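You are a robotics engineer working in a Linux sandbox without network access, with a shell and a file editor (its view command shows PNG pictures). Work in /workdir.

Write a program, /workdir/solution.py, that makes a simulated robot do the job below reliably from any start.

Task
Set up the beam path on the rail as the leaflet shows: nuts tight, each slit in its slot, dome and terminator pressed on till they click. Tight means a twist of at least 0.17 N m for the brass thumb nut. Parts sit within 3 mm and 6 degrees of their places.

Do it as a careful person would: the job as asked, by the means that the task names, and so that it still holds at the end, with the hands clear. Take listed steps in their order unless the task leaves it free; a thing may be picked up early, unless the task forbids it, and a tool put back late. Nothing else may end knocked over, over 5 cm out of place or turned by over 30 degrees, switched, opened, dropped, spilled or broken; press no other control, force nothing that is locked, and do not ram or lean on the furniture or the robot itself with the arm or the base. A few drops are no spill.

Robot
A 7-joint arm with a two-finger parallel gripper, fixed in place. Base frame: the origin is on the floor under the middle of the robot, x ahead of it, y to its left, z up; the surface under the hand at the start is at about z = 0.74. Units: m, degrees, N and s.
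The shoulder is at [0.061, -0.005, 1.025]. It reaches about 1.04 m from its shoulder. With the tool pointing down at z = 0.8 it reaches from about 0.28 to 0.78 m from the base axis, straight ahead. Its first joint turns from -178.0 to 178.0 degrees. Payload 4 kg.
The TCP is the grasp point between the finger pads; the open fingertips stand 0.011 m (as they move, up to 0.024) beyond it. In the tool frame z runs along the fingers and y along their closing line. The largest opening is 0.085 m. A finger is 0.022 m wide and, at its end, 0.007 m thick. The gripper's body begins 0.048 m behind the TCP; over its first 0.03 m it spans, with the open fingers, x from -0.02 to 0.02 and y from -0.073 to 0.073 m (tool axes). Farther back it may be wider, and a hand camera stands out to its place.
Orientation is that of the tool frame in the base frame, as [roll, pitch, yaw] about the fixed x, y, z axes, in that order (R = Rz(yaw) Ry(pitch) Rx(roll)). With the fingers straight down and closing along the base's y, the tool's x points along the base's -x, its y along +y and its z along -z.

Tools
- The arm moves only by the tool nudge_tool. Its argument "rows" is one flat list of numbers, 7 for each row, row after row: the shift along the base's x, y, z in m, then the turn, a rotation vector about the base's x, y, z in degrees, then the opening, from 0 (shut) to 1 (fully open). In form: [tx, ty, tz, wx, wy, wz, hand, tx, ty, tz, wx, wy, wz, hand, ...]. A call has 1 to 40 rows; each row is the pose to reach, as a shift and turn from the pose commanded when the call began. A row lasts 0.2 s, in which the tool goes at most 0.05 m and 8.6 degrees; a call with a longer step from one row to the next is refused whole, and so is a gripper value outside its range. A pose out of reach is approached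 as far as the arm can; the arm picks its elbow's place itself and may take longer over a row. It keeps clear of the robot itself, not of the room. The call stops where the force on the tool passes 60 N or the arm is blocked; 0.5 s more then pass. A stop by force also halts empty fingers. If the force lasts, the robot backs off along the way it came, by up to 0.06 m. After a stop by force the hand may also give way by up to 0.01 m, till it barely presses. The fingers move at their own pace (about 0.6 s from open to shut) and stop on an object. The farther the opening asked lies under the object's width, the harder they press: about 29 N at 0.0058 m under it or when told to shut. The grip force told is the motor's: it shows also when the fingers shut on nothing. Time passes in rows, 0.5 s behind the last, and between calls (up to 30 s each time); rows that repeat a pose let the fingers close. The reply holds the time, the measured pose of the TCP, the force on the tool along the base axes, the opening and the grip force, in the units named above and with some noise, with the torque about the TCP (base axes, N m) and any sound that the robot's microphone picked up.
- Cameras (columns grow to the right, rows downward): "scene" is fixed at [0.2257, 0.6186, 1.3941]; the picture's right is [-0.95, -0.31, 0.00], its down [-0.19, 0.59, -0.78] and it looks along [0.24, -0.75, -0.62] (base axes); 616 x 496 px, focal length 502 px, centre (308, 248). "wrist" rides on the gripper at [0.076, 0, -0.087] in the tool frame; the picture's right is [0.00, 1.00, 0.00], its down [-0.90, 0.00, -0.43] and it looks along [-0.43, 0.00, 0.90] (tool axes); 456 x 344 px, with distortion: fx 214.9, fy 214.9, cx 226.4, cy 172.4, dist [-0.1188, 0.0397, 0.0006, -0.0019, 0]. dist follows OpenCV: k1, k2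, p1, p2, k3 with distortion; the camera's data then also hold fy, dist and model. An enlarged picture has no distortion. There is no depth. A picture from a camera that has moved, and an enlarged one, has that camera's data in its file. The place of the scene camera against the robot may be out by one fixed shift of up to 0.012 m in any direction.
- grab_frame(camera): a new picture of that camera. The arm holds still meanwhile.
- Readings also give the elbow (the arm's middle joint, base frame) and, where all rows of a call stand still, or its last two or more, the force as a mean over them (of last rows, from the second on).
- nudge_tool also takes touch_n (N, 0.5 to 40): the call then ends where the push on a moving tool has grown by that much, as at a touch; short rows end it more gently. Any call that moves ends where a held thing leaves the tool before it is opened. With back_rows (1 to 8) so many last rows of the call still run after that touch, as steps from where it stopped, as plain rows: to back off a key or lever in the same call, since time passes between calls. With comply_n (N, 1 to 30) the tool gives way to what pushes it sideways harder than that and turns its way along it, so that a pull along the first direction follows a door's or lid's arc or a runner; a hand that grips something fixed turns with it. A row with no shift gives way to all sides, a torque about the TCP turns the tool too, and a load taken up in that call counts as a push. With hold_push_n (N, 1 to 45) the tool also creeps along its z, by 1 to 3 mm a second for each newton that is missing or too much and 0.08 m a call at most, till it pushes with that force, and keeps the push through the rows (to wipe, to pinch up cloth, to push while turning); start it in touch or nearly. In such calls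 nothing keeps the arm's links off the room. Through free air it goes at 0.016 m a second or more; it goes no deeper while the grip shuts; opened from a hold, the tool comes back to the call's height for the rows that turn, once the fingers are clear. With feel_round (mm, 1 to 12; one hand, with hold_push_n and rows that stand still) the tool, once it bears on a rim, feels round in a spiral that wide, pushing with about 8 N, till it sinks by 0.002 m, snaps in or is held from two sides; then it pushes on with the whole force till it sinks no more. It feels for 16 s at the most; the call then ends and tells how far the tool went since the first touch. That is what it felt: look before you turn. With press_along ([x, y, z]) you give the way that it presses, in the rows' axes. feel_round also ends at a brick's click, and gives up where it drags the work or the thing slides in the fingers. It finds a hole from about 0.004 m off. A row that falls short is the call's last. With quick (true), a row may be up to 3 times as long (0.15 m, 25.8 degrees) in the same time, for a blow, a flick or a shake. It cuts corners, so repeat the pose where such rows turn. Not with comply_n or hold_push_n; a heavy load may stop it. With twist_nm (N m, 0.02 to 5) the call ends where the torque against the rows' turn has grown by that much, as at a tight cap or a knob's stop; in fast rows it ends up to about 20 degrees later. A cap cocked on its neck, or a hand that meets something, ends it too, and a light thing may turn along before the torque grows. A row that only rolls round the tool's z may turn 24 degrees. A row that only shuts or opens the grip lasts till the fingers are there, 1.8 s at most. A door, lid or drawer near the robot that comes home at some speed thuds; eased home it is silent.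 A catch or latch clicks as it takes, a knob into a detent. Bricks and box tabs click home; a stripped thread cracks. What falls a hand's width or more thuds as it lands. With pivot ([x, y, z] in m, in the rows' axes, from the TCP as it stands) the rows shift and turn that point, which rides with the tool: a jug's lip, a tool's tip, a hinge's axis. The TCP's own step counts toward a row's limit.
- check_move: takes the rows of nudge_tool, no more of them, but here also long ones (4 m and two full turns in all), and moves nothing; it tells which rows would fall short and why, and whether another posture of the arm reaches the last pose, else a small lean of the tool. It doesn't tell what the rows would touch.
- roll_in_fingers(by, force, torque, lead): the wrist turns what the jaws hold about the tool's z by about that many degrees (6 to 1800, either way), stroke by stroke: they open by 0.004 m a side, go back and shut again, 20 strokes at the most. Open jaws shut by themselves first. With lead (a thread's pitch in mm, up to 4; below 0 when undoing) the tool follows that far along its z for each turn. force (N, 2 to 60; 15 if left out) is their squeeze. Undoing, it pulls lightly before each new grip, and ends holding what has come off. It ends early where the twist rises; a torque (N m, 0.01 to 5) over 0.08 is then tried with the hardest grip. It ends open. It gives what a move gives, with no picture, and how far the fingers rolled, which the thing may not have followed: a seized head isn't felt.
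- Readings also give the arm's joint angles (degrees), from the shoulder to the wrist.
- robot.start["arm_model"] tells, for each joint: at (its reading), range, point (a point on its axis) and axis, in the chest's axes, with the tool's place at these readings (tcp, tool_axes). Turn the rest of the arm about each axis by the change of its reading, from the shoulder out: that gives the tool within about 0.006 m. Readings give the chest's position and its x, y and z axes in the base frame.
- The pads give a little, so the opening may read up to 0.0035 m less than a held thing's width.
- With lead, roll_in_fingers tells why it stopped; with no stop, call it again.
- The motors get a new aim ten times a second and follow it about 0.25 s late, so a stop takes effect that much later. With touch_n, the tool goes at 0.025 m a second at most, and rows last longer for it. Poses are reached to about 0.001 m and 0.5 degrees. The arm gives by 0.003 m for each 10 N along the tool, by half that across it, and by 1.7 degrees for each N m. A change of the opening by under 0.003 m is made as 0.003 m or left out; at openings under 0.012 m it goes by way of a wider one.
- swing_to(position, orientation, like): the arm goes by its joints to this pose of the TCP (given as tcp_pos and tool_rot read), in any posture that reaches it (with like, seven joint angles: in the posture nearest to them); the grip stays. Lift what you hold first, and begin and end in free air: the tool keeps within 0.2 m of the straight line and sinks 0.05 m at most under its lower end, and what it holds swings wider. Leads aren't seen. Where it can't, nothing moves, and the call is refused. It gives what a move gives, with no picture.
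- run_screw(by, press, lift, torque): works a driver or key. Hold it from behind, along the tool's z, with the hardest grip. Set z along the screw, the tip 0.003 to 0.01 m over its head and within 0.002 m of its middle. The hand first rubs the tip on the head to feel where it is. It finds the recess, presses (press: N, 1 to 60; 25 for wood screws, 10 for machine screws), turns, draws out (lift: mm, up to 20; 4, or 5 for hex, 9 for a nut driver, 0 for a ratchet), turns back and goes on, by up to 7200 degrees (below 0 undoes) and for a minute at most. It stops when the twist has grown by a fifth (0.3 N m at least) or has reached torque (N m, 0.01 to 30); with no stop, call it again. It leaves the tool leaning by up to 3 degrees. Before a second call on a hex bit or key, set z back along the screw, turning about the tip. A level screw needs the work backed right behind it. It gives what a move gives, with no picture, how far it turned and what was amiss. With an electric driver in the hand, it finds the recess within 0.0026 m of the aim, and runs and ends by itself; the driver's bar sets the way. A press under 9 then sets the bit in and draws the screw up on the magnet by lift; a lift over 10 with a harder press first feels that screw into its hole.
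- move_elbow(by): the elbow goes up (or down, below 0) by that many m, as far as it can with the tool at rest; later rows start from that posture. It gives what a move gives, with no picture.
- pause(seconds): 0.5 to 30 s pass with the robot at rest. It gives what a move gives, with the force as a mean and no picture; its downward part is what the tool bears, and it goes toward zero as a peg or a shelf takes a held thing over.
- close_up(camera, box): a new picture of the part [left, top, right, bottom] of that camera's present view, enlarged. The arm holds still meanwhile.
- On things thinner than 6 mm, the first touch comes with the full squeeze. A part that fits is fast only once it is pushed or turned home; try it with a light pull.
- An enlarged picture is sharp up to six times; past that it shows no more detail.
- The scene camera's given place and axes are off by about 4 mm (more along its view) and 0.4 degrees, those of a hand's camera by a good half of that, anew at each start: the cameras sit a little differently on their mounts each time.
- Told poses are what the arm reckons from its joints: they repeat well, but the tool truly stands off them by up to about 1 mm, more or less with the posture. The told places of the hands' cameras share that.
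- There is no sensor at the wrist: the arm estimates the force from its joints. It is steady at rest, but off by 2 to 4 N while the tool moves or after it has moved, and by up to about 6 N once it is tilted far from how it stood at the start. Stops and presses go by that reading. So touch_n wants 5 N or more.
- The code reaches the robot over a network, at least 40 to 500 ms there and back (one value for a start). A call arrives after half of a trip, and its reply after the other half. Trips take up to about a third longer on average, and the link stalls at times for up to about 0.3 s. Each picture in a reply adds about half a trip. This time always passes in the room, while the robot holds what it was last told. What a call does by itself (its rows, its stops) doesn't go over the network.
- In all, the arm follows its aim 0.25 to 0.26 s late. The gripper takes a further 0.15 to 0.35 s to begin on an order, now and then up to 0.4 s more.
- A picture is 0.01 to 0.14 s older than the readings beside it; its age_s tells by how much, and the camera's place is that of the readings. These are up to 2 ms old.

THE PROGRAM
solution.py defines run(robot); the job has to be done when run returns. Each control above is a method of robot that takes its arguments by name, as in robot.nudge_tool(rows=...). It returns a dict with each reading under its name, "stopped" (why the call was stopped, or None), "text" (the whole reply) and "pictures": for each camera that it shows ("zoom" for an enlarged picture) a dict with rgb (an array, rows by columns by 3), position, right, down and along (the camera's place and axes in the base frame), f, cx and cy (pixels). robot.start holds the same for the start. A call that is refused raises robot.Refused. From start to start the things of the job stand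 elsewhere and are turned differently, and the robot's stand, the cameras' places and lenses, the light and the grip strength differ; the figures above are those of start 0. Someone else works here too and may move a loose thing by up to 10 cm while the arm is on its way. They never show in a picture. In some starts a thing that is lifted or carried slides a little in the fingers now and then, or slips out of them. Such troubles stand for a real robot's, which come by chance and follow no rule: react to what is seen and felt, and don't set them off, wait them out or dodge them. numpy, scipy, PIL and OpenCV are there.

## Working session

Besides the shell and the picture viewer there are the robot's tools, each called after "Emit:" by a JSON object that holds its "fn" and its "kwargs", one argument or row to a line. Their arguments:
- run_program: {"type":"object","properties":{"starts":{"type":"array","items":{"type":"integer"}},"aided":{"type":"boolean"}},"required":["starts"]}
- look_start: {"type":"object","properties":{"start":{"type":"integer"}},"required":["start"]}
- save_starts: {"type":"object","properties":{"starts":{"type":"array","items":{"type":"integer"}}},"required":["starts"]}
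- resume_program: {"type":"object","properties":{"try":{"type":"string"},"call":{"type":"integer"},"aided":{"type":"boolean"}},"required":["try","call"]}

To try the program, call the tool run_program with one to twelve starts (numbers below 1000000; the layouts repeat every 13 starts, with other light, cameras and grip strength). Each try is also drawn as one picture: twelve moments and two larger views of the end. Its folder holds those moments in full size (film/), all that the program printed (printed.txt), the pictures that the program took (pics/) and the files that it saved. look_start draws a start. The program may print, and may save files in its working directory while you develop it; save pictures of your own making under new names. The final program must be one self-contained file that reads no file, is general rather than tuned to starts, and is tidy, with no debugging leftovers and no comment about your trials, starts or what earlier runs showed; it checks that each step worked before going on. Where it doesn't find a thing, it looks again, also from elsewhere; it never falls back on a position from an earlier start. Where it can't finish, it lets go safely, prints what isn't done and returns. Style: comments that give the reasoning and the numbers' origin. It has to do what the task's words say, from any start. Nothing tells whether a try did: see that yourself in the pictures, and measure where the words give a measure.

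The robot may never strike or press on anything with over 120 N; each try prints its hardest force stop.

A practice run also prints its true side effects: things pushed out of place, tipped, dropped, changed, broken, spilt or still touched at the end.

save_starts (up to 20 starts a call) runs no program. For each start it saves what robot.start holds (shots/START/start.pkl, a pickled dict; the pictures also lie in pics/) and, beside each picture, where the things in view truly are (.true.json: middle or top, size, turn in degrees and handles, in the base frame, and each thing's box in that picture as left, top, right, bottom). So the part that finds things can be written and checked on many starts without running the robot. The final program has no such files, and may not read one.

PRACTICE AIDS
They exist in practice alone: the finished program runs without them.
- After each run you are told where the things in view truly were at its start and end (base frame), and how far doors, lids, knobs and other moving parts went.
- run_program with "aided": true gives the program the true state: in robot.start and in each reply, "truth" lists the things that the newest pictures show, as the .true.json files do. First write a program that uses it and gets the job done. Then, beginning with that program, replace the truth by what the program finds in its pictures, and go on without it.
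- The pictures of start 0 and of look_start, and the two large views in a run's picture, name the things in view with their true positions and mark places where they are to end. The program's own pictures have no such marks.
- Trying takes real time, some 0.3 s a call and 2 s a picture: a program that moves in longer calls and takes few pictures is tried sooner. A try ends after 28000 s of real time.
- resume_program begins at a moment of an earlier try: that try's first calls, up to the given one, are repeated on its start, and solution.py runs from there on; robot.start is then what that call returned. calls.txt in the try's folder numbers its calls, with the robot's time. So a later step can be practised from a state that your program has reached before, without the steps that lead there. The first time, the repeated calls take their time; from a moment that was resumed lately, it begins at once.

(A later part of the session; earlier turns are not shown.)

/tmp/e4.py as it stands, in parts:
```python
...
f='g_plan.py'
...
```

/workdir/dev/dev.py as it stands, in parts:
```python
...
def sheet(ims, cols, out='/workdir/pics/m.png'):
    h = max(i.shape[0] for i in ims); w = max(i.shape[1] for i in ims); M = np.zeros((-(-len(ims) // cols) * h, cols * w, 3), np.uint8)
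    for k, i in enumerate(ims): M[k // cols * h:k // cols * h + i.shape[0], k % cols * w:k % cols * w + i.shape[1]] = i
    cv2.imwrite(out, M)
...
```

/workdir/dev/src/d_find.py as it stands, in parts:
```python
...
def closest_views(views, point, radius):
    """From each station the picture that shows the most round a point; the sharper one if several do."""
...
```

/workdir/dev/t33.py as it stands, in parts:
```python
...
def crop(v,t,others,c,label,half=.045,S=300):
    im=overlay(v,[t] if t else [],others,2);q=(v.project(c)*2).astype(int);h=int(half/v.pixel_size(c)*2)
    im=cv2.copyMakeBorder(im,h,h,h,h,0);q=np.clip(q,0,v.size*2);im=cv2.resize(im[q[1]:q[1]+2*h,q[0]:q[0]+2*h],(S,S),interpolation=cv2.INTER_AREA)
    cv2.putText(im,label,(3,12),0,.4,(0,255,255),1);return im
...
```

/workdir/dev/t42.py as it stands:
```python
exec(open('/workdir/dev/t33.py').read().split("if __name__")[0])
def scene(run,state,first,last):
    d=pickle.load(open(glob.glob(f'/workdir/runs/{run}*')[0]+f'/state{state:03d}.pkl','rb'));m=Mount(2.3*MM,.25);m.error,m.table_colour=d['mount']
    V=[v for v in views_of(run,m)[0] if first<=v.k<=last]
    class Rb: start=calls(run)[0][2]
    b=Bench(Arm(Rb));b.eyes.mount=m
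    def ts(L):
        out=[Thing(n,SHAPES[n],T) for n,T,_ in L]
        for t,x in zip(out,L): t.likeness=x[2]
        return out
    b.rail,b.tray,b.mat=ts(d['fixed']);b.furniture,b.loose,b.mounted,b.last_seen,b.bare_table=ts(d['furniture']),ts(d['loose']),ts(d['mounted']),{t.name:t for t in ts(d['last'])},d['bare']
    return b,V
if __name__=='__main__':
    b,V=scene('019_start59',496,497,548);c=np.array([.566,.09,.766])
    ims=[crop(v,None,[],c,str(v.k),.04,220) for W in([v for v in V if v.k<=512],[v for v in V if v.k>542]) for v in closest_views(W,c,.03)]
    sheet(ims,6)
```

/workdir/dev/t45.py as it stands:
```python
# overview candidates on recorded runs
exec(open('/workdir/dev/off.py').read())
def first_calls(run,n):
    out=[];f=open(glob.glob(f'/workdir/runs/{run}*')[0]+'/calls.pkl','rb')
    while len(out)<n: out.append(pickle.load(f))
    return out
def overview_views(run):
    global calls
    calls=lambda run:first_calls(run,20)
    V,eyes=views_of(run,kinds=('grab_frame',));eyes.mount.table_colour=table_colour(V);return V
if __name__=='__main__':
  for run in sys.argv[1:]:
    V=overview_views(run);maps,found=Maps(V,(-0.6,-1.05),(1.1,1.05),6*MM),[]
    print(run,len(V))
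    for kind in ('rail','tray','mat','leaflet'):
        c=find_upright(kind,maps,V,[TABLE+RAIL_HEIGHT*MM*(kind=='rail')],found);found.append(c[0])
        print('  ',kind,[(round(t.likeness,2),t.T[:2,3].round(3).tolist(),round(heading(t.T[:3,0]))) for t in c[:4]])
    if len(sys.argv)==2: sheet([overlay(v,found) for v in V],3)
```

```bash
cd /workdir; export OMP_NUM_THREADS=1 OPENBLAS_NUM_THREADS=1; python3 dev/t45.py 022_start9; grep -h overview runs/0{17,18,19,20,21,22}*/log.txt | sed -E "s/array\(\[[^]]*\]\), //g" | cut -c1-150; cat dev/src/b_models.py | sed -n 1,141p
```

```text
022_start9 7
   rail [(0.29, [0.253, -0.179], -90), (0.25, [0.217, -0.18], 90), (0.23, [0.555, -0.171], -90), (0.22, [0.253, -0.288], -90)]
   tray [(0.5, [0.448, -0.519], -1), (0.25, [0.393, -0.519], 0), (0.21, [0.447, -0.518], -180), (0.18, [0.386, -0.518], -180)]
   mat [(0.24, [0.514, 0.174], -3), (0.18, [0.448, 0.177], -3), (0.12, [0.448, 0.206], 0)]
   leaflet [(0.63, [0.745, -0.286], 10), (0.32, [0.72, -0.153], 10), (0.12, [0.288, -0.04], -1)]
[11 22s] overview [('rail', 0.38, -94), ('tray', 0.56, 0), ('mat', 0.43, 0), ('leaflet', 0.38, -18)]
[11 24s] overview [('rail', 0.27, -41), ('tray', 0.44, 45), ('mat', 0.25, 44), ('leaflet', 0.17, -150)]
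[15 38s] overview [('rail', 0.27, -41), ('tray', 0.44, 45), ('mat', 0.25, 44), ('leaflet', 0.17, -150)]
[11 20s] overview [('rail', 0.51, -92), ('tray', 0.52, 0), ('mat', 0.48, 4), ('leaflet', 0.43, 169)]
[11 25s] overview [('rail', 0.46, -88), ('tray', 0.52, 0), ('mat', 0.42, -3), ('leaflet', 0.31, 4)]
[11 22s] overview [('rail', 0.36, -91), ('tray', 0.51, 0), ('mat', 0.39, -1), ('leaflet', 0.35, 3)]
[11 24s] overview [('rail', 0.47, 146), ('tray', 0.43, 0), ('mat', 0.37, 2), ('leaflet', 0.21, 170)]
[11 22s] overview [('rail', 0.37, -88), ('tray', 0.46, 0), ('mat', 0.4, 0), ('leaflet', 0.37, 6)]
[16 42s] overview [('rail', 0.48, -93), ('tray', 0.53, 0), ('mat', 0.37, 0), ('leaflet', 0.65, -18)]
[16 40s] overview [('rail', 0.47, -92), ('tray', 0.48, 0), ('mat', 0.38, 4), ('leaflet', 0.62, -11)]
[16 44s] overview [('rail', 0.38, -40), ('tray', 0.49, 45), ('mat', 0.25, 42), ('leaflet', 0.66, 27)]
[16 35s] overview [('rail', 0.45, -41), ('tray', 0.6, 46), ('mat', 0.34, 45), ('leaflet', 0.7, 33)]
[16 30s] overview [('rail', 0.31, -89), ('tray', 0.53, 0), ('mat', 0.25, -4), ('leaflet', 0.6, 4)]
[16 35s] overview [('rail', 0.34, -91), ('tray', 0.48, 0), ('mat', 0.26, -1), ('leaflet', 0.27, -178)]
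[16 32s] overview [('rail', 0.43, 146), ('tray', 0.46, 0), ('mat', 0.35, 2), ('leaflet', 0.69, -2)]
[17 43s] overview [('rail', 0.49, -92), ('tray', 0.58, 0), ('mat', 0.35, -3), ('leaflet', 0.6, 8)]
[17 51s] overview [('rail', 0.34, -87), ('tray', 0.48, 0), ('mat', 0.37, 0), ('leaflet', 0.49, 6)]
[17 47s] overview [('rail', 0.24, -90), ('tray', 0.46, 0), ('mat', 0.25, -1), ('leaflet', 0.58, -3)]
[17 50s] overview [('rail', 0.29, -90), ('tray', 0.5, -1), ('mat', 0.24, -3), ('leaflet', 0.63, 10)]

# ------------------------------------------------------------------ the hand

def fingertip(opening):
    """How far (mm) the tips stand beyond the TCP: they swing on 57.5 mm links, 11 mm when open."""
    return 11.0 + math.sqrt(57.5 ** 2 - (opening / 2 - 5.5) ** 2) - 44.0


@functools.cache
def hand_shape(opening, in_sight=False):
    """The gripper, its camera and the wrist in the tool frame, at an opening in whole mm; or only what the camera sees of them."""
    h, tip = opening / 2, fingertip(opening)
    links = [  # half width, outline (y, z): pad, its backing, knuckle, inner link, outer link
        (11.0, [(h, tip), (h + 7, tip), (h + 7, tip - 38), (h, tip - 38)]),
        (9.0, [(h + 7, tip - 9), (h + 14, tip - 12), (h + 14, tip - 40), (h + 7, tip - 40)]),
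        (13.5, [(h + 1, tip - 37), (h + 14, tip - 34), (h + 31, tip - 45), (h + 30, tip - 56), (h + 2, tip - 49)]),
        (19.5, [(h + 2, tip - 42), (h + 9, tip - 38), (h + 14, tip - 46), (19, -80), (8, -76)]),
        (19.5, [(h + 19, tip - 50), (h + 27, tip - 45), (h + 32, tip - 51), (60 + h / 4, -86), (56, -96), (28, -88)])]
    solids = [[(x, side * y, z) for x in (-half, half) for y, z in outline]
              for side in (1, -1) for half, outline in links]
    solids.append(turned([(36, -62), (44, -80), (44, -140)], sides=12) * [0.88, 1, 1])     # the body
    if not in_sight:                        # the camera, its plug, its bracket and the wrist
        solids += [block(62, 96, -15, 15, -125, -91), block(-58, -36, -22, 22, -135, -83),
                   block(30, 75, -47, 47, -185, -146), turned([(41, -140), (48, -350)], sides=12)]
    return Shape([("dark", corners) for corners in solids], spacing=12)


def hand_at(tool, opening, in_sight=False):
    return Thing("hand", hand_shape(int(round(opening)), in_sight), tool)


# ------------------------------------------------------------------ the job's parts
# All sizes are in mm, measured by fitting these models to close pictures from several sides.
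# On the rail and its carriers x runs from the tube to the detector, and y from the studs to the pins.

TABLE = 0.740
STUD_Y, PIN_Y, FOOT = -58.4, 31.1, 8.0
STATIONS = {"silver": -103.1, "stage": -5.8, "teal": 91.6, "detector": 181.6}
SLOTS = (-33.6, -8.5, 15.0, 38.7)           # of the silver holder; the teal one is its mirror image
SOCKET_Y, LAMP_X, RAIL_HEIGHT = 48.1, -192.8, 19.5
WINDOWS = {"orange": 14.0, "red": 0.6, "yellow": 8.0, "blue": 1.0, "green": 6.0, "white": 12.0, "purple": 10.0}


def slit_shape(colour):
    """A steel plate with a dark window, under a coloured cap. The orange cassettes are thicker."""
    plate, cap = (7.95, 8.0) if colour == "orange" else (2.0, 4.5)
    half = WINDOWS[colour] / 2
    window = [[(side * plate, y, 16 + z) for y, z in ((-10, -half), (10, -half), (10, half), (-10, half))] for side in (1, -1)]
    return Shape([(colour, block(-cap, cap, -15, 15, 32.1, 46, 1.3)), ("grey", block(-plate, plate, -14.8, 14.8, 0.2, 32.1))],
                 patches=[("dark" if half > 1 else "grey", w, (side, 0, 0)) for w, side in zip(window, (1, -1))])


def carrier_shape(colour, solids, lines, hollows, foot_end=40.0):
    holes = [(circle(3.7, FOOT, 0, y, 12), UP, 0.0) for y in (STUD_Y, PIN_Y)]
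    return Shape([(colour, block(-13, 13, -70, foot_end, 0, FOOT))] + solids, holes + lines, 3.0, hollows=hollows)


def holder_shape(colour, mirror):
    lines, hollows = [], []
    for k, x in enumerate(np.multiply(SLOTS, mirror)):
        half = 3.7 if k else 9.8
        lines += mouth(oblong(x, 0, half, 16.9, 48), oblong(x, 0, half - 1.2, 15.7, 46.8))
        hollows.append(block(x - half, x + half, -16.9, 16.9, FOOT, 52))
    return carrier_shape(colour, [(colour, block(-48, 48, -22, 22, FOOT, 48))], lines, hollows)


def stage_shape():
    solids = [("bright", turned([(23.7, 19.5), (23.7, 29)], sides=32)), ("bright", turned([(9, FOOT), (9, 19.5)], sides=8)),
              ("bright", block(-8.8, 8.8, SOCKET_Y - 8.8, SOCKET_Y + 8.8, FOOT, 27))]
    lines = (mouth(circle(20.1, 29, sides=32), circle(18.6, 27.5, sides=32))
             + mouth(oblong(0, SOCKET_Y, 6.9, 6.9, 27), oblong(0, SOCKET_Y, 5.9, 5.9, 26)))
    hollows = [turned([(20.1, 22), (20.1, 33)]), block(-6.9, 6.9, SOCKET_Y - 6.9, SOCKET_Y + 6.9, FOOT, 31)]
    return carrier_shape("bright", solids, lines, hollows, foot_end=57.5)


def detector_shape():
    solids = [("grey", block(-20.5, 20, -23, 23, FOOT, 62, 3)), ("grey", block(20, 25.8, -20, 20, 16, 58)),
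              ("grey", turned([(7.9, 62), (7.9, 70)]))]
    return carrier_shape("bright", solids, mouth(circle(5.4, 70), circle(4.4, 69)), [turned([(5.4, 60), (5.4, 74)])])


def rail_shape():
    """Its origin lies in the top face, under the beam."""
    solids = [("dark", block(-217.5, 217.5, -80, 44.5, -16, 0)), ("cream", block(-216.2, -169.8, -30, 30, -4, 70, 5)),
              ("brass", turned([(11, 0), (11, 3), (7, 8)], sides=12)[:, ::-1] + [-170, 0, 35]),
              ("dark", turned([(8.4, 70), (8.4, 76.5), (7, 78)], LAMP_X, 0, 16)),
              ("grey", turned([(4, 78), (4, 83), (1.5, 86)], LAMP_X, 0, 12))]
    for x in STATIONS.values():
        solids += [("grey", turned([(2.7, 0), (2.7, 16), (2, 16.6)], x, STUD_Y, 12)),
                   ("grey", turned([(2.9, 0), (2.9, 7.7), (1.5, 10.2)], x, PIN_Y, 12))]
    return Shape(solids, spacing=4.0)


def tray_shape():
    """The cream tray: two racks, four pegs for the nuts and a ring for the terminator."""
    solids = [("cream", block(-109.8, 109.8, -99.4, 99.4, 0, 8)), ("grey", turned([(8, 8), (8, 15.8)], -30.3, -55.2, 16))]
    solids += [("grey", turned([(2.3, 8), (2.3, 16.7)], -76.2, y, 10)) for y in (-74.3, -24.6, 25.1, 74.8)]
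    lines, hollows = [(circle(4.8, 15.8, -30.3, -55.2, 12), UP, 0.0)], [turned([(4.8, 8), (4.8, 20)], -30.3, -55.2, 12)]
    for x in (26.6, 82.6):
        solids.append(("grey", block(x - 20.9, x + 20.9, -76, 76, 8, 24.5)))
        for y, half in ((59.7, 2.6), (19.9, 8.7), (-19.9, 2.6), (-59.7, 2.6)):
            lines.append((oblong(x, y, 15.7, half, 24.5), UP, 0.0))
            hollows.append(block(x - 15.7, x + 15.7, y - half, y + half, 10, 28))
    return Shape(solids, lines, 3.0, hollows=hollows)


def leaflet_shape():
    """The sheet leans back by 29 degrees. Its drawings of the rail tell it from other pale things."""
    R = turn((0, 1, 0), 29.2)
    drawings = [("dark", [(-74, 26), (-197, 26), (-197, 61), (-74, 61)])]
    for colour, y, z in (("dark", 197, 211), ("grey", 62, 208), ("grey", -74, 211), ("grey", 197, 28), ("dark", 62, 39)):
        drawings.append((colour, [(y, z), (y - 116, z - 19), (y - 124, z + 4), (y - 18, z + 22)]))
    return Shape([("bright", block(0, 2, -210.6, 210.6, 0, 303.5) @ R.T)], spacing=8,
                 patches=[(colour, np.c_[np.zeros(4), corners] @ R.T, -R[:, 0]) for colour, corners in drawings])


SHAPES = {colour: slit_shape(colour) for colour in WINDOWS}
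SHAPES.update(
    silver=holder_shape("bright", 1), teal=holder_shape("teal", -1), stage=stage_shape(), detector=detector_shape(),
    rail=rail_shape(), tray=tray_shape(),
    screen=Shape([("dark", block(-5, 5, -5, 5, 0, 50, 0.8)), ("brass", block(-1.4, 1.4, -62, -5, 33, 49))], spacing=2.0),
    nut=Shape([("brass", turned([(12.4, 5.1), (12.4, 15)], sides=32)), ("brass", turned([(7.3, 0), (7.3, 5.1)]))],
              patches=[("bore", circle(4.2, 15, sides=12), UP), ("bore", circle(4.2, 0, sides=12), -UP)],
              hollows=[turned([(3.5, -3), (3.5, 18)], sides=12)], round_about_z=True),
    powder=Shape([("grey", turned([(17.5, 0), (17.5, 14)], sides=36))], patches=[("pink", circle(11.6, 14), UP)],
                 round_about_z=True),
    dome=Shape([("amber", turned([(12.4, 0), (12.4, 15.3), (11, 20.9), (6.3, 23.6), (0.5, 24.4)], sides=32))],
               [(circle(9, 0), -UP, 0.0)], hollows=[turned([(9, -3), (9, 20)])], round_about_z=True),
    terminator=Shape([("dark", turned([(7, 6.7), (7.6, 7.3), (7.6, 24), (5.8, 25.8)])),
                      ("brass", turned([(3.2, 0), (3.9, 0.7), (3.9, 6.7)], sides=16))], spacing=1.2, round_about_z=True))

# Things to keep clear of. The cart stands in the bench's notch and the basket at its far end; both
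# are drawn in the frame of the cream tray, which is fixed to the bench.
SHAPES.update(
    leaflet=leaflet_shape(),
    mat=Shape([("navy", block(-148.8, 148.8, -90.3, 90.3, 0, 8)), ("grey", block(49, 65, -20, -4, 8, 24))], spacing=6,
              patches=[("bright", oblong(-141, 0, 6, 50, 8), UP)], hollows=[block(50, 64, -19, -5, 8, 28)]),
    easel=Shape([("white", [(x, y, z) for y in (-222, 222) for x, z in ((-12, 0), (143, 280), (175, 280), (260, 0))])], spacing=8),
    cart=Shape([("grey", turned([(14, -30), (14, 160)], 150, -91, 12)), ("grey", block(150, 600, -560, -91, -30, 125))], spacing=8),
    basket=Shape([("white", block(257, 553, 587, 819, 0, 95))], spacing=8))
```

View /workdir/pics/m.png

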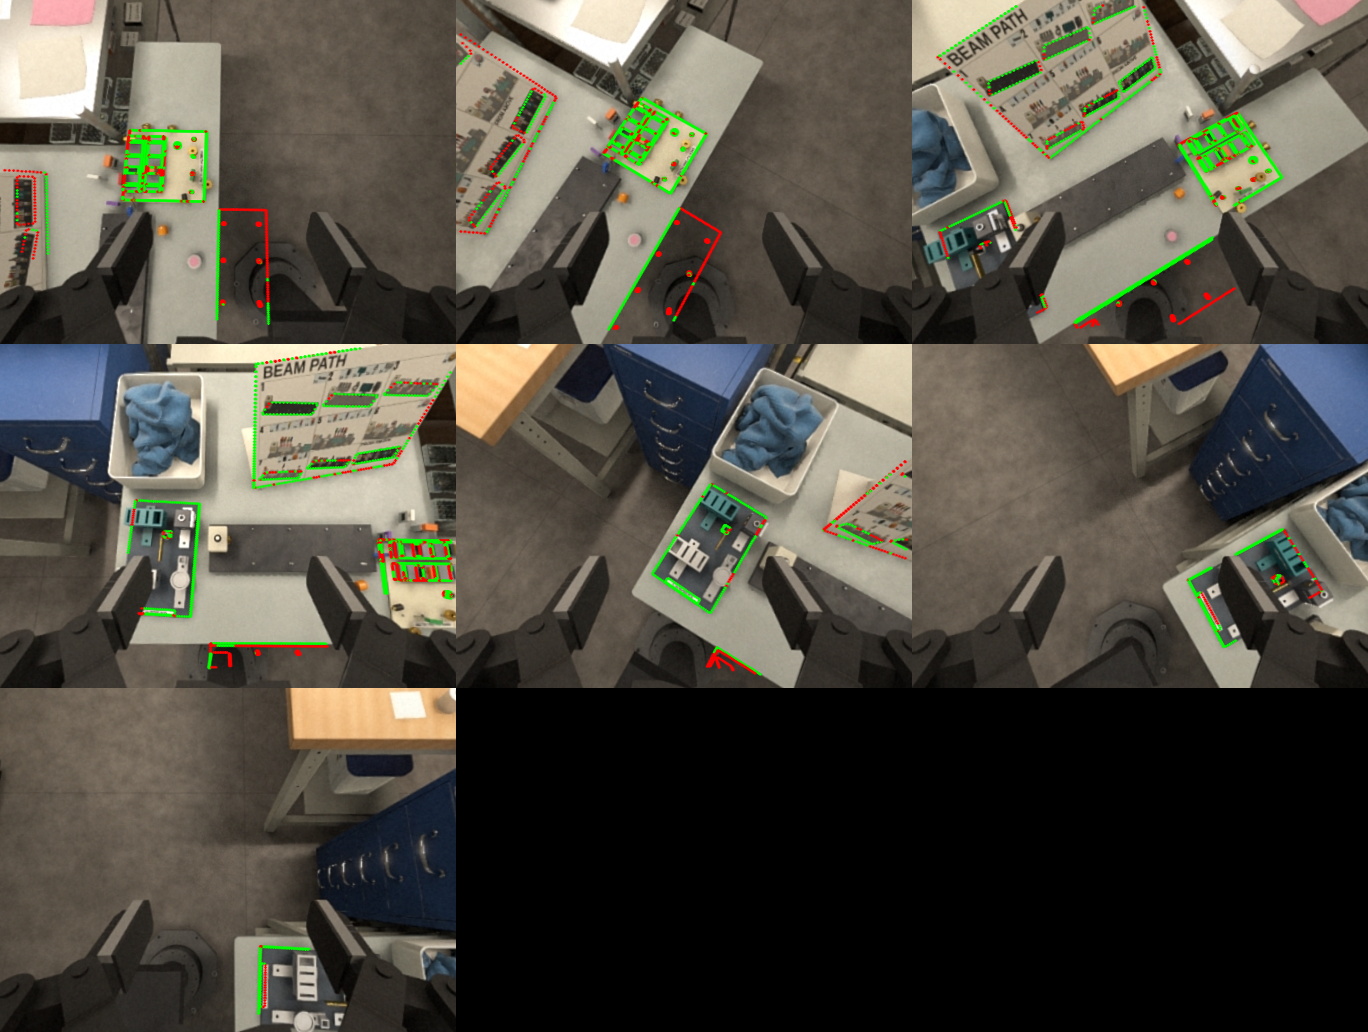

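```bash
cd /workdir; cat dev/src/c_view.py
```

```text
# ------------------------------------------------------------------ pictures and edge fitting

def camera_pose(picture):
    return pose(picture["position"], np.c_[picture["right"], picture["down"], picture["along"]])


class Mount:
    """How a camera truly sits against its told pose (in its own frame), and how it sees the table."""

    def __init__(self, metres, degrees):
        self.error, self.table_colour = np.eye(4), np.full(3, 165.0)
        self.spread = np.r_[[metres] * 3, [np.radians(degrees)] * 3]


class View:
    """One picture as a pinhole image, with the things that ride in front of the lens.

    Pictures from one station share one shift: the error of the arm's told pose there.
    """

    def __init__(self, picture, mount, hand=(), shift=None):
        self.mount, self.hand, self.shift = mount, list(hand), np.zeros(3) if shift is None else shift
        self.told = camera_pose(picture)
        # The told centre counts from the picture's corner; OpenCV counts from the first pixel's middle.
        self.f, self.c = float(picture["f"]), np.array([picture["cx"], picture["cy"]]) - 0.5
        self.rgb = np.ascontiguousarray(picture["rgb"])
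        self.size = np.array(self.rgb.shape[1::-1])
        self.dist = picture.get("dist")
        if self.dist is not None:
            K = np.array([[self.f, 0, self.c[0]], [0, picture.get("fy", self.f), self.c[1]], [0, 0, 1]])
            self.rgb = cv2.undistort(self.rgb, K, np.asarray(self.dist, float))
        self._colours, self._edge_maps = {}, {}

    @property
    def T(self):
        return shifted(self.told @ self.mount.error, self.shift)

    @property
    def eye(self):
        return self.T[:3, 3]

    def project(self, points):
        T = self.T
        q = (np.asarray(points) - T[:3, 3]) @ T[:3, :3]
        return q[..., :2] / np.maximum(q[..., 2:], 1e-3) * self.f + self.c

    def rays(self, pixels):
        xy = (np.asarray(pixels, float) - self.c) / self.f
        return unit(np.concatenate([xy, np.ones(xy.shape[:-1] + (1,))], -1)) @ self.T[:3, :3].T

    def on_level(self, pixels, z):
        rays = self.rays(pixels)
        return self.eye + rays * (z - self.eye[2]) / np.minimum(rays[..., 2:], -1e-3)

    def inside(self, pixels, border=2):
        return np.all((pixels >= border) & (pixels <= self.size - 1 - border), -1)

    def cells(self, pixels):
        """Rows and columns for looking pixel positions up in a map."""
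        cells = np.clip(pixels + 0.5, 0, self.size - 1).astype(int)
        return cells[..., 1], cells[..., 0]

    def pixel_size(self, point):
        return abs((point - self.eye) @ self.T[:3, 2]) / self.f

    def may_show(self, thing):
        middle, corner = self.rays([self.size / 2, (0, 0)])
        to_thing = thing.centre - self.eye
        half_width = np.degrees(np.arcsin(min(1.0, thing.shape.radius / np.linalg.norm(to_thing))))
        return half_width >= 90 or angle_between(middle, to_thing) < half_width + 1.2 * angle_between(middle, corner)

    def shows(self, point, border=0.0):
        point = np.asarray(point)
        return bool(self.inside(self.project(point), border / self.pixel_size(point))
                    and not hidden_by(self.hand, point[None], self.eye)[0])

    def gradient(self):
        smooth = cv2.GaussianBlur(self.rgb.astype(np.float32), (0, 0), 0.8)
        return [cv2.Sobel(smooth, cv2.CV_32F, *d, scale=0.125) for d in ((1, 0), (0, 1))]

    def edge_strength(self, pixels, normals):
        """Colour change across a line at these pixels, less the change along it (levels a pixel)."""
        gx, gy = (sample(g, pixels) for g in self.gradient)
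        nx, ny = normals[..., :1], normals[..., 1:]
        across, along = gx * nx + gy * ny, gy * nx - gx * ny
        return np.sqrt(np.maximum(np.mean(across * across - along * along, -1), 0))

    def edge_maps(self, blur):
        """For each of the WAYS that an edge may run: how much better than by chance (in percent) one is found
        at each pixel, give or take some pixels of blur. In print and other clutter, chance is high."""
        blur = 2 ** int(np.clip(round(math.log2(blur)), 0, 4))
        if blur not in self._edge_maps:
            strength, shares, normals = edge_ways(*self.gradient)
            pixels = np.float32(np.indices(self.size).T)
            crest = (strength > sample(strength, pixels + normals)) & (strength >= sample(strength, pixels - normals))
            maps = []
            for share in shares:
                near = np.minimum(cv2.GaussianBlur(crest * saturate(strength) * share, (0, 0), blur) * 2.5 * blur, 1)
                maps.append(np.int8(100 * (near - cv2.blur(near, (10 * blur + 1,) * 2))))
            self._edge_maps[blur] = np.array(maps)
        return self._edge_maps[blur]

    def clear(self):
        """Mask of the pixels that the hand leaves free."""
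        mask = np.ones(self.rgb.shape[:2], np.uint8)
        for corners in (apply(thing.T, corners) for thing in self.hand for _, corners in thing.shape.solids):
            if ((corners - self.eye) @ self.T[:3, 2]).min() > 0.005:
                cv2.fillConvexPoly(mask, cv2.convexHull(np.round(self.project(corners)).astype(np.int32)), 0)
        return cv2.erode(mask, np.ones((5, 5), np.uint8)) > 0

    def colour(self, name):
        return self.colour_map(name) / np.float32(255)

    def colour_map(self, name):
        """How well each pixel fits a named colour, 0 to 255; "clear" is whatever the hand leaves free."""
        if name not in self._colours:
            rgb = cv2.GaussianBlur(self.rgb.astype(np.float32), (0, 0), 0.9)
            # Balancing on the table (a faintly green grey) takes out the light's and camera's cast.
            fits = 1 if name == "clear" else colour_fit(name, rgb * np.float32([0.60, 0.62, 0.61] / self.mount.table_colour), rgb > 249)
            self._colours[name] = np.uint8(255 * fits * self.clear)
        return self._colours[name]


WAYS = 8                                    # directions that edges are sorted into


def edge_ways(gx, gy):
    """From a picture's colour gradients: the strength of its edges, their shares in the WAYS, and their normals."""
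    even, mixed = np.mean(gy * gy - gx * gx, -1), -2 * np.mean(gx * gy, -1)
    square = np.hypot(even, mixed) + 1e-6
    shares = [np.maximum((even * math.cos(a) + mixed * math.sin(a)) / square, 0) ** 2 for a in np.arange(WAYS) * 2 * np.pi / WAYS]
    along = np.arctan2(mixed, even) / 2
    return np.sqrt(square), shares, np.stack([-np.sin(along), np.cos(along)], -1)


def way_of(tangents):
    return np.round(heading(tangents) / 180 * WAYS).astype(int) % WAYS


# Hue (degrees) and saturation ranges, read off balanced pictures of the parts. The dome is "amber".
HUES = {"pink": (331, 356, 0.19, 0.46), "red": (354, 371, 0.42, 0.95), "orange": (14, 25, 0.48, 1), "amber": (24.5, 35, 0.5, 1),
        "brass": (35, 44.5, 0.42, 0.84), "yellow": (42.3, 49, 0.6, 1), "green": (108, 148, 0.3, 0.9), "teal": (165, 200, 0.3, 1),
        "blue": (212, 234, 0.42, 0.9), "purple": (252, 282, 0.25, 0.75), "cream": (36, 62, 0.085, 0.26),
        "navy": (197, 229, 0.11, 0.33), "white": (20, 66, 0.03, 0.1)}


def within(values, low, high, soft):
    return np.clip(np.minimum(values - low, high - values) / soft + 0.5, 0, 1)


def colour_fit(name, rgb, clipped):
    """0 to 1 for each balanced pixel, on a scale where the table's value is 0.62."""
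    if name in HUES:
        # A clipped channel may be any brighter, so it gets what this colour would have beside the next channel.
        low, high, pale, strong = HUES[name]
        typical = cv2.cvtColor(np.float32([[[(low + high) / 2 % 360, (pale + strong) / 2, 1]]]), cv2.COLOR_HSV2RGB)[0, 0]
        glaring = clipped.any(-1)
        light, unknown = rgb[glaring] / typical, clipped[glaring]
        light = np.where(unknown.all(1), light.max(1), light[np.arange(len(light)), np.argmax(typical * ~unknown, 1)])
        rgb[glaring] = np.maximum(rgb[glaring], light[:, None] * typical * unknown)
    hue, saturation, value = np.moveaxis(cv2.cvtColor(rgb, cv2.COLOR_RGB2HSV), -1, 0)
    if name == "dark":
        return within(value, -1, 0.27, 0.12) * within(saturation * value, -1, 0.06, 0.04)
    if name == "grey":
        return within(saturation * value, -1, 0.15, 0.06)
    if name == "white":                     # ivory: too pale for its hue to be read, but warmer than the table
        red, green, blue = np.moveaxis(cv2.GaussianBlur(rgb, (0, 0), 1.2) + 1e-3, -1, 0)
        return within(red / green, 0.988, 1.07, 0.016) * within(blue / green, 0.91, 0.995, 0.025) * within(value, 0.42, 9, 0.45)
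    if name == "bright":                    # bare metal, which may mirror anything pale
        return within(saturation * value, -1, 0.15, 0.06) * within(value, 0.36, 9, 0.2)
    if name == "table":
        return within(saturation, -1, 0.1, 0.03) * within(value, 0.48, 0.74, 0.06)
    if name == "bore":
        return within(value, -1, 0.36, 0.2)
    fits = within(wrapped(hue - (low + high) / 2), (low - high) / 2, (high - low) / 2, 2.5)
    return fits * within(saturation, pale, strong + 0.05 * (strong == 1), min(pale / 2, 0.1)) * within(value, 0.1, 1.4, 0.08)


def sample(image, pixels):
    """Bilinear samples of an image at pixel positions of any array shape."""
    flat = np.asarray(pixels, np.float32).reshape(-1, 2)
    rows = -(-len(flat) // 256)
    padded = np.zeros((max(rows, 1) * 256, 2), np.float32)
    padded[:len(flat)] = flat
    values = cv2.remap(image, padded.reshape(-1, 256, 2), None, cv2.INTER_LINEAR, borderMode=cv2.BORDER_REPLICATE)
    return values.reshape((-1,) + image.shape[2:])[:len(flat)].reshape(np.shape(pixels)[:-1] + image.shape[2:])


def saturate(strength):
    """0 to 1: an edge of 3 levels a pixel stands clear of the cameras' grain (about 1)."""
    return strength ** 2 / (strength ** 2 + 9.0)


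class Trace:
    """The edges of a thing that one view shows, and where the picture has them."""

    def __init__(self, thing, view, others=(), most=500):
        self.thing, self.view, shape = thing, view, thing.shape
        self.index = np.zeros(0, int)
        if not view.may_show(thing):
            return
        index, _ = shape.visible_edges(thing.local(view.eye))
        points = apply(thing.T, shape.points[index])
        seen = view.inside(view.project(points), 4)
        index, points = index[seen], points[seen]
        stride = max(1, len(index) // most)
        index, points = index[::stride], points[::stride]
        hidden = hidden_by(others, points, view.eye, 0.4 * MM) | hidden_by(view.hand, points, view.eye)
        self.index = index[~hidden]
        self.stride = stride

    def place(self):
        shape, T = self.thing.shape, self.thing.T
        self.points = apply(T, shape.points[self.index])
        self.pixels = self.view.project(self.points)
        step = self.view.project(self.points + 1e-4 * shape.tangents[self.index] @ T[:3, :3].T) - self.pixels
        self.scale = self.view.pixel_size(self.points.mean(0))
        self.normals, self.ways = unit(step[:, ::-1] * [1, -1]), way_of(step)
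        # An edge counts by the length (mm) that it has in the picture, so one seen end-on hardly counts.
        self.length = shape.length[self.index] * self.stride * np.linalg.norm(step, axis=1) * self.scale / 1e-4

    def measure(self, reach):
        """Offsets (pixels) to the likeliest edge within reach (m) of each sample, and their weights."""
        self.place()
        reach = max(reach / self.scale, 1.3)
        steps = np.arange(-math.ceil(2 * reach) - 1, math.ceil(2 * reach) + 2.0)
        line = self.pixels[:, None] + steps[:, None] * self.normals[:, None]
        g = self.view.edge_strength(line, self.normals[:, None]) * self.view.inside(line, 1)
        left, mid, right = g[:, :-2], g[:, 1:-1], g[:, 2:]
        peak = (mid > left) & (mid >= right)
        offset = steps[1:-1] + np.clip(0.5 * (left - right) / np.minimum(left - 2 * mid + right, -1e-6), -0.5, 0.5)
        nearness = np.exp(-0.5 * (offset / reach) ** 2)
        best = np.argmax(peak * saturate(mid) * (mid + 1) ** 0.3 * nearness, 1)
        rows = np.arange(len(best))
        self.offset = offset[rows, best]
        self.found = (peak * saturate(mid) * nearness)[rows, best]
        self.reach = reach


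def traces_of(thing, views, others=(), most=500):
    others = [o for o in others if o is not thing]
    return [t for t in (Trace(thing, view, others, most) for view in views) if len(t.index) >= 6]


def edge_support(thing, views, others=(), reach=0.35 * MM, level_only=False):
    """The share of the thing's expected edges (or of those level in the picture) that do show, and their length in mm."""
    found = total = 0.0
    for trace in traces_of(thing, views, others):
        trace.measure(reach)
        length = trace.length * (trace.normals[:, 1] ** 2 if level_only else 1)
        found, total = found + trace.found @ length, total + length.sum()
    return found / max(total, 1e-9), total


class Tether:
    """Holds a thing to its present pose in a fit, by standard deviations (mm, degrees) along and
    about the axes of a frame; unless given, these are the base's axes through the thing's middle."""

    def __init__(self, thing, shift, degrees, frame=None):
        self.thing, self.prior = thing, thing.T.copy()
        T = inverse(pose(thing.centre) if frame is None else frame) @ thing.T
        R = T[:3, :3]
        moves = np.block([[R, np.cross(T[:3, 3], R.T).T], [np.zeros((3, 3)), R]])
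        moves /= np.r_[np.broadcast_to(shift, 3) * MM, np.radians(np.broadcast_to(degrees, 3))][:, None]
        self.stiffness, self.scatter = moves.T @ moves, np.linalg.inv(moves)


def fit(tethers, views, reaches, others=(), mounts=(), most=500):
    """Move tethered things (and camera mounts) till their edges lie on the pictures' edges.

    Robust Gauss-Newton, two steps for each search reach (mm). The arm's told pose errs by some
    tenths of a millimetre with the posture, so while a mount is fitted, every station that
    pictures were taken from may shift by that much as well.
    """
    things = [tether.thing for tether in tethers]
    stations = list({id(view.shift): view.shift for view in views}.values()) if mounts else []
    first_mount, first_station = 6 * len(things), 6 * (len(things) + len(mounts))
    size = first_station + 3 * len(stations)
    stiffness = linalg.block_diag(*[t.stiffness for t in tethers], *[np.diag(m.spread ** -2.0) for m in mounts],
                                  *[np.eye(3) / (0.4 * MM) ** 2] * len(stations))
    for reach in reaches:
        traces = [(k, trace) for k, thing in enumerate(things)
                  for trace in traces_of(thing, views, list(others) + list(things), most)]
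        for _ in range(2):
            away = [to_twist(inverse(t.prior) @ t.thing.T) for t in tethers]
            away = np.concatenate(away + [to_twist(m.error) for m in mounts] + stations)
            H, b = stiffness.copy(), -stiffness @ away
            for k, trace in traces:
                trace.measure(reach * MM)
                view, T = trace.view, trace.view.T
                q = (trace.points - T[:3, 3]) @ T[:3, :3]
                n = trace.normals
                in_camera = np.c_[n, -np.sum(n * q[:, :2], 1) / q[:, 2]] * (view.f / q[:, 2:])
                in_base = in_camera @ T[:3, :3].T
                in_thing = in_base @ things[k].T[:3, :3]
                J = np.zeros((len(q), size))
                J[:, 6 * k:6 * k + 6] = np.c_[in_thing, np.cross(things[k].shape.points[trace.index], in_thing)]
                if view.mount in mounts:
                    i = first_mount + 6 * list(mounts).index(view.mount)
                    J[:, i:i + 6] = -np.c_[in_camera, np.cross(q, in_camera)]
                    i = first_station + 3 * [id(s) for s in stations].index(id(view.shift))
                    J[:, i:i + 3] = -in_base
                # Errors along an edge go together: 4 mm count as one reading, a picture as 15 at most.
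                weight = trace.found * trace.length / 4.0
                weight = weight / (1 + weight.sum() / 15.0) / (0.6 * trace.reach) ** 2
                H += J.T @ (J * weight[:, None])
                b += J.T @ (weight * trace.offset)
            step = np.linalg.solve(H, b)
            for k, thing in enumerate(things):
                thing.T = thing.T @ from_twist(step[6 * k:6 * k + 6])
            for k, mount in enumerate(mounts):
                mount.error = mount.error @ from_twist(step[first_mount + 6 * k:first_mount + 6 * k + 6])
            for k, shift in enumerate(stations):
                shift += step[first_station + 3 * k:first_station + 3 * k + 3]


def climb(merit, poses, scatter, stages):
    """Improve each pose by a random walk. A stage is the size of its steps, and the blur (mm) that they are judged with."""
    rng, rows = np.random.default_rng(0), np.arange(len(poses))
    for size, blur in stages:
        steps = size * rng.normal(size=(len(poses), 24, 6)) @ scatter.T
        steps[:, 0] = 0
        tried = poses[:, None] @ from_twist(steps.reshape(-1, 6)).reshape(len(poses), -1, 4, 4)
        scores = merit(tried.reshape(-1, 4, 4), blur).reshape(len(poses), -1)
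        poses, scores = tried[rows, scores.argmax(1)], scores.max(1)
    return poses, scores


def refit(tether, views, others=(), most=500, blur=1.2):
    """Move a thing to where most of its edges show, within some three times its tether's give.

    fit() follows the nearest edges, and these parts have many parallel ones a millimetre or two apart.
    So many poses are compared first, with a small handicap for straying, and fit() only does the last bit.
    """
    thing, traces = tether.thing, traces_of(tether.thing, views, others, 250)
    for trace in traces:
        trace.place()

    def merit(poses, blur):
        found = sum(t.view.edge_maps(blur * MM / t.scale)[(t.ways, *t.view.cells(t.view.project(
            apply_each(poses, thing.shape.points[t.index]))))] @ t.length for t in traces) / sum(t.length.sum() for t in traces)
        away = to_twist(inverse(tether.prior) @ poses)
        return found - 2.5 * np.log1p(np.sum(away @ tether.stiffness * away, 1) / 2)

    if traces:
        poses = tether.prior @ from_twist(np.random.default_rng(0).normal(size=(800, 6)) * np.linspace(0, 2, 800)[:, None] @ tether.scatter.T)
        poses = poses[np.r_[0, np.argsort(-merit(poses, blur))[:7]]]
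        stages = [(0.5, blur), (0.35, blur)] + [(size, max(blur / 2, 0.5)) for size in (0.35, 0.25, 0.2)] + [(0.15, 0.4), (0.1, 0.4)]
        poses, scores = climb(merit, poses, tether.scatter, stages)
        thing.T = poses[scores.argmax()]
        fit([tether], views, (0.7, 0.45), others, most=most)
```

```bash
cd /workdir; export OMP_NUM_THREADS=1 OPENBLAS_NUM_THREADS=1; cat > dev/t52.py <<'E'
__name__='x';exec(open('/workdir/dev/t42.py').read())
ims=[]
for run,state,a,z,c in (('022_start8',89,90,105,(.572,.075,.763)),('022_start8',89,106,120,(.572,.075,.763)),('022_start10',97,98,113,(.405,-.002,.773))):
    st=sorted(int(f[-7:-4]) for f in glob.glob(f'/workdir/runs/{run}/state*.pkl'));state=max(s for s in st if s<=a)
    b,V=scene(run,state,a,z);c=np.array(c);vs=closest_views(V,c,.07)
    ims+=[crop(v,None,[],c,f'{run} {v.k}',.09,400) for v in vs]+[np.zeros((9,9,3),np.uint8)]*(3-len(vs))
sheet(ims,3)
E
python3 dev/t52.py; grep -E "outline stage|leaning stage|hunt|found stage" runs/022_start8/log.txt | sed -n '2,26p' | cut -c1-120;  grep -E "outline stage|leaning stage|hunt|found stage" runs/022_start10/log.txt | sed -n '2,30p' | cut -c1-120
```

```text
[60 135s] found stage 0.638 [0.533 0.172 0.762] tilt 0
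[89 310s] hunt stage [0.626 0.009 0.874]
[105 341s]     outline stage [0. 0. 1.] 0.156 [0.573 0.076 0.774]
[105 343s]     outline stage [0.877 0.    0.481] 0.214 [0.568 0.071 0.774]
[105 344s]     outline stage [-0.877  0.     0.481] 0.181 [0.552 0.097 0.78 ]
[105 346s]     outline stage [-0.    -1.    -0.032] 0.152 [0.795 0.085 0.812]
[105 347s]     outline stage [-0. -0. -1.] 0.197 [0.58  0.111 0.757]
[105 354s]     leaning stage 0.126 [0.524 0.1   0.763] [-0.358  0.19  -0.914]
[105 359s]     leaning stage 0.169 [0.537 0.105 0.762] [-0.364  0.234 -0.902]
[105 364s]     leaning stage 0.162 [0.525 0.105 0.76 ] [-0.29   0.229 -0.929]
[105 369s]     leaning stage 0.0828 [0.764 0.069 0.764] [ 0.02   0.161 -0.987]
[105 369s] hunt stage [0.462 0.084 0.74 ]
[120 416s]     outline stage [0. 0. 1.] 0.148 [0.537 0.104 0.767]
[120 418s]     outline stage [0.877 0.    0.481] 0.186 [0.438 0.21  0.766]
[120 419s]     outline stage [-0.877  0.     0.481] 0.175 [0.44  0.204 0.765]
[120 421s]     outline stage [-0.    -1.    -0.032] 0.134 [ 0.588 -0.089  0.812]
[120 422s]     outline stage [-0. -0. -1.] 0.18 [0.554 0.115 0.756]
[120 425s]     leaning stage 0.127 [0.434 0.195 0.755] [ 0.015  0.287 -0.958]
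[120 430s]     leaning stage 0.0534 [0.528 0.114 0.753] [ 0.146 -0.004 -0.989]
[120 434s]     leaning stage 0.0896 [0.521 0.109 0.76 ] [-0.398  0.176 -0.9  ]
[120 439s]     leaning stage 0.0722 [0.495 0.102 0.755] [-0.012  0.05  -0.999]
[120 439s] hunt stage [ 0.804 -0.024  0.74 ]
[135 481s]     outline stage [0. 0. 1.] 0.196 [ 0.865 -0.11   0.762]
[135 483s]     outline stage [0.877 0.    0.481] 0.309 [ 0.862 -0.108  0.768]
[135 485s]     outline stage [-0.877  0.     0.481] 0.304 [ 0.86  -0.111  0.774]
[59 108s] found stage 0.603 [0.398 0.168 0.763] tilt 1
[97 335s] hunt stage [ 0.496 -0.059  0.875]
[113 362s]     outline stage [0. 0. 1.] 0.273 [ 0.402 -0.003  0.772]
[113 363s]     outline stage [0.877 0.    0.481] 0.172 [ 0.658 -0.11   0.762]
[113 364s]     outline stage [-0.877  0.     0.481] 0.216 [ 0.656 -0.176  0.777]
[113 366s]     outline stage [-0.    -1.    -0.032] 0.129 [ 0.661 -0.188  0.824]
[113 367s]     outline stage [-0. -0. -1.] 0.246 [ 0.67  -0.055  0.76 ]
[113 373s]     leaning stage 0.0379 [0.383 0.017 0.793] [ 0.257 -0.154 -0.954]
[113 376s]     leaning stage 0.109 [ 0.646 -0.093  0.759] [-0.026 -0.009 -1.   ]
[113 378s]     leaning stage 0.338 [ 0.664 -0.172  0.771] [ 0.452  0.526 -0.72 ]
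[113 381s]     leaning stage 0.0996 [ 0.645 -0.092  0.759] [-0.026  0.204 -0.979]
[113 381s] found stage 0.344 [ 0.664 -0.171  0.771] tilt 136
[119 413s]     outline stage [0. 0. 1.] 0.187 [ 0.709 -0.158  0.756]
[119 415s]     outline stage [0.877 0.    0.481] 0.202 [ 0.699 -0.159  0.776]
[119 416s]     outline stage [-0.877  0.     0.481] 0.192 [ 0.701 -0.207  0.777]
[119 417s]     outline stage [-0.    -1.    -0.032] 0.173 [ 0.708 -0.243  0.804]
[119 418s]     outline stage [-0. -0. -1.] 0.329 [ 0.695 -0.203  0.782]
[119 421s]     leaning stage 0.0676 [ 0.671 -0.201  0.763] [-0.401  0.231 -0.887]
[119 423s]     leaning stage 0.0954 [ 0.678 -0.217  0.76 ] [ 0.283  0.105 -0.953]
[119 426s]     leaning stage 0.116 [ 0.669 -0.145  0.765] [ 0.428 -0.174 -0.887]
[119 428s]     leaning stage 0.0836 [ 0.669 -0.189  0.763] [-0.278  0.014 -0.961]
[119 428s] found stage 0.361 [ 0.695 -0.203  0.783] tilt 175
[126 466s]     outline stage [0. 0. 1.] 0.227 [ 0.706 -0.158  0.764]
[126 468s]     outline stage [0.877 0.    0.481] 0.234 [ 0.699 -0.165  0.776]
[126 469s]     outline stage [-0.877  0.     0.481] 0.232 [ 0.699 -0.175  0.778]
[126 471s]     outline stage [-0.    -1.    -0.032] 0.149 [ 0.704 -0.278  0.805]
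[126 472s]     outline stage [-0. -0. -1.] 0.342 [ 0.706 -0.194  0.759]
[126 474s]     leaning stage 0.107 [ 0.675 -0.194  0.759] [ 0.214  0.254 -0.943]
[126 477s]     leaning stage 0.179 [ 0.684 -0.23   0.754] [-0.018 -0.008 -1.   ]
```

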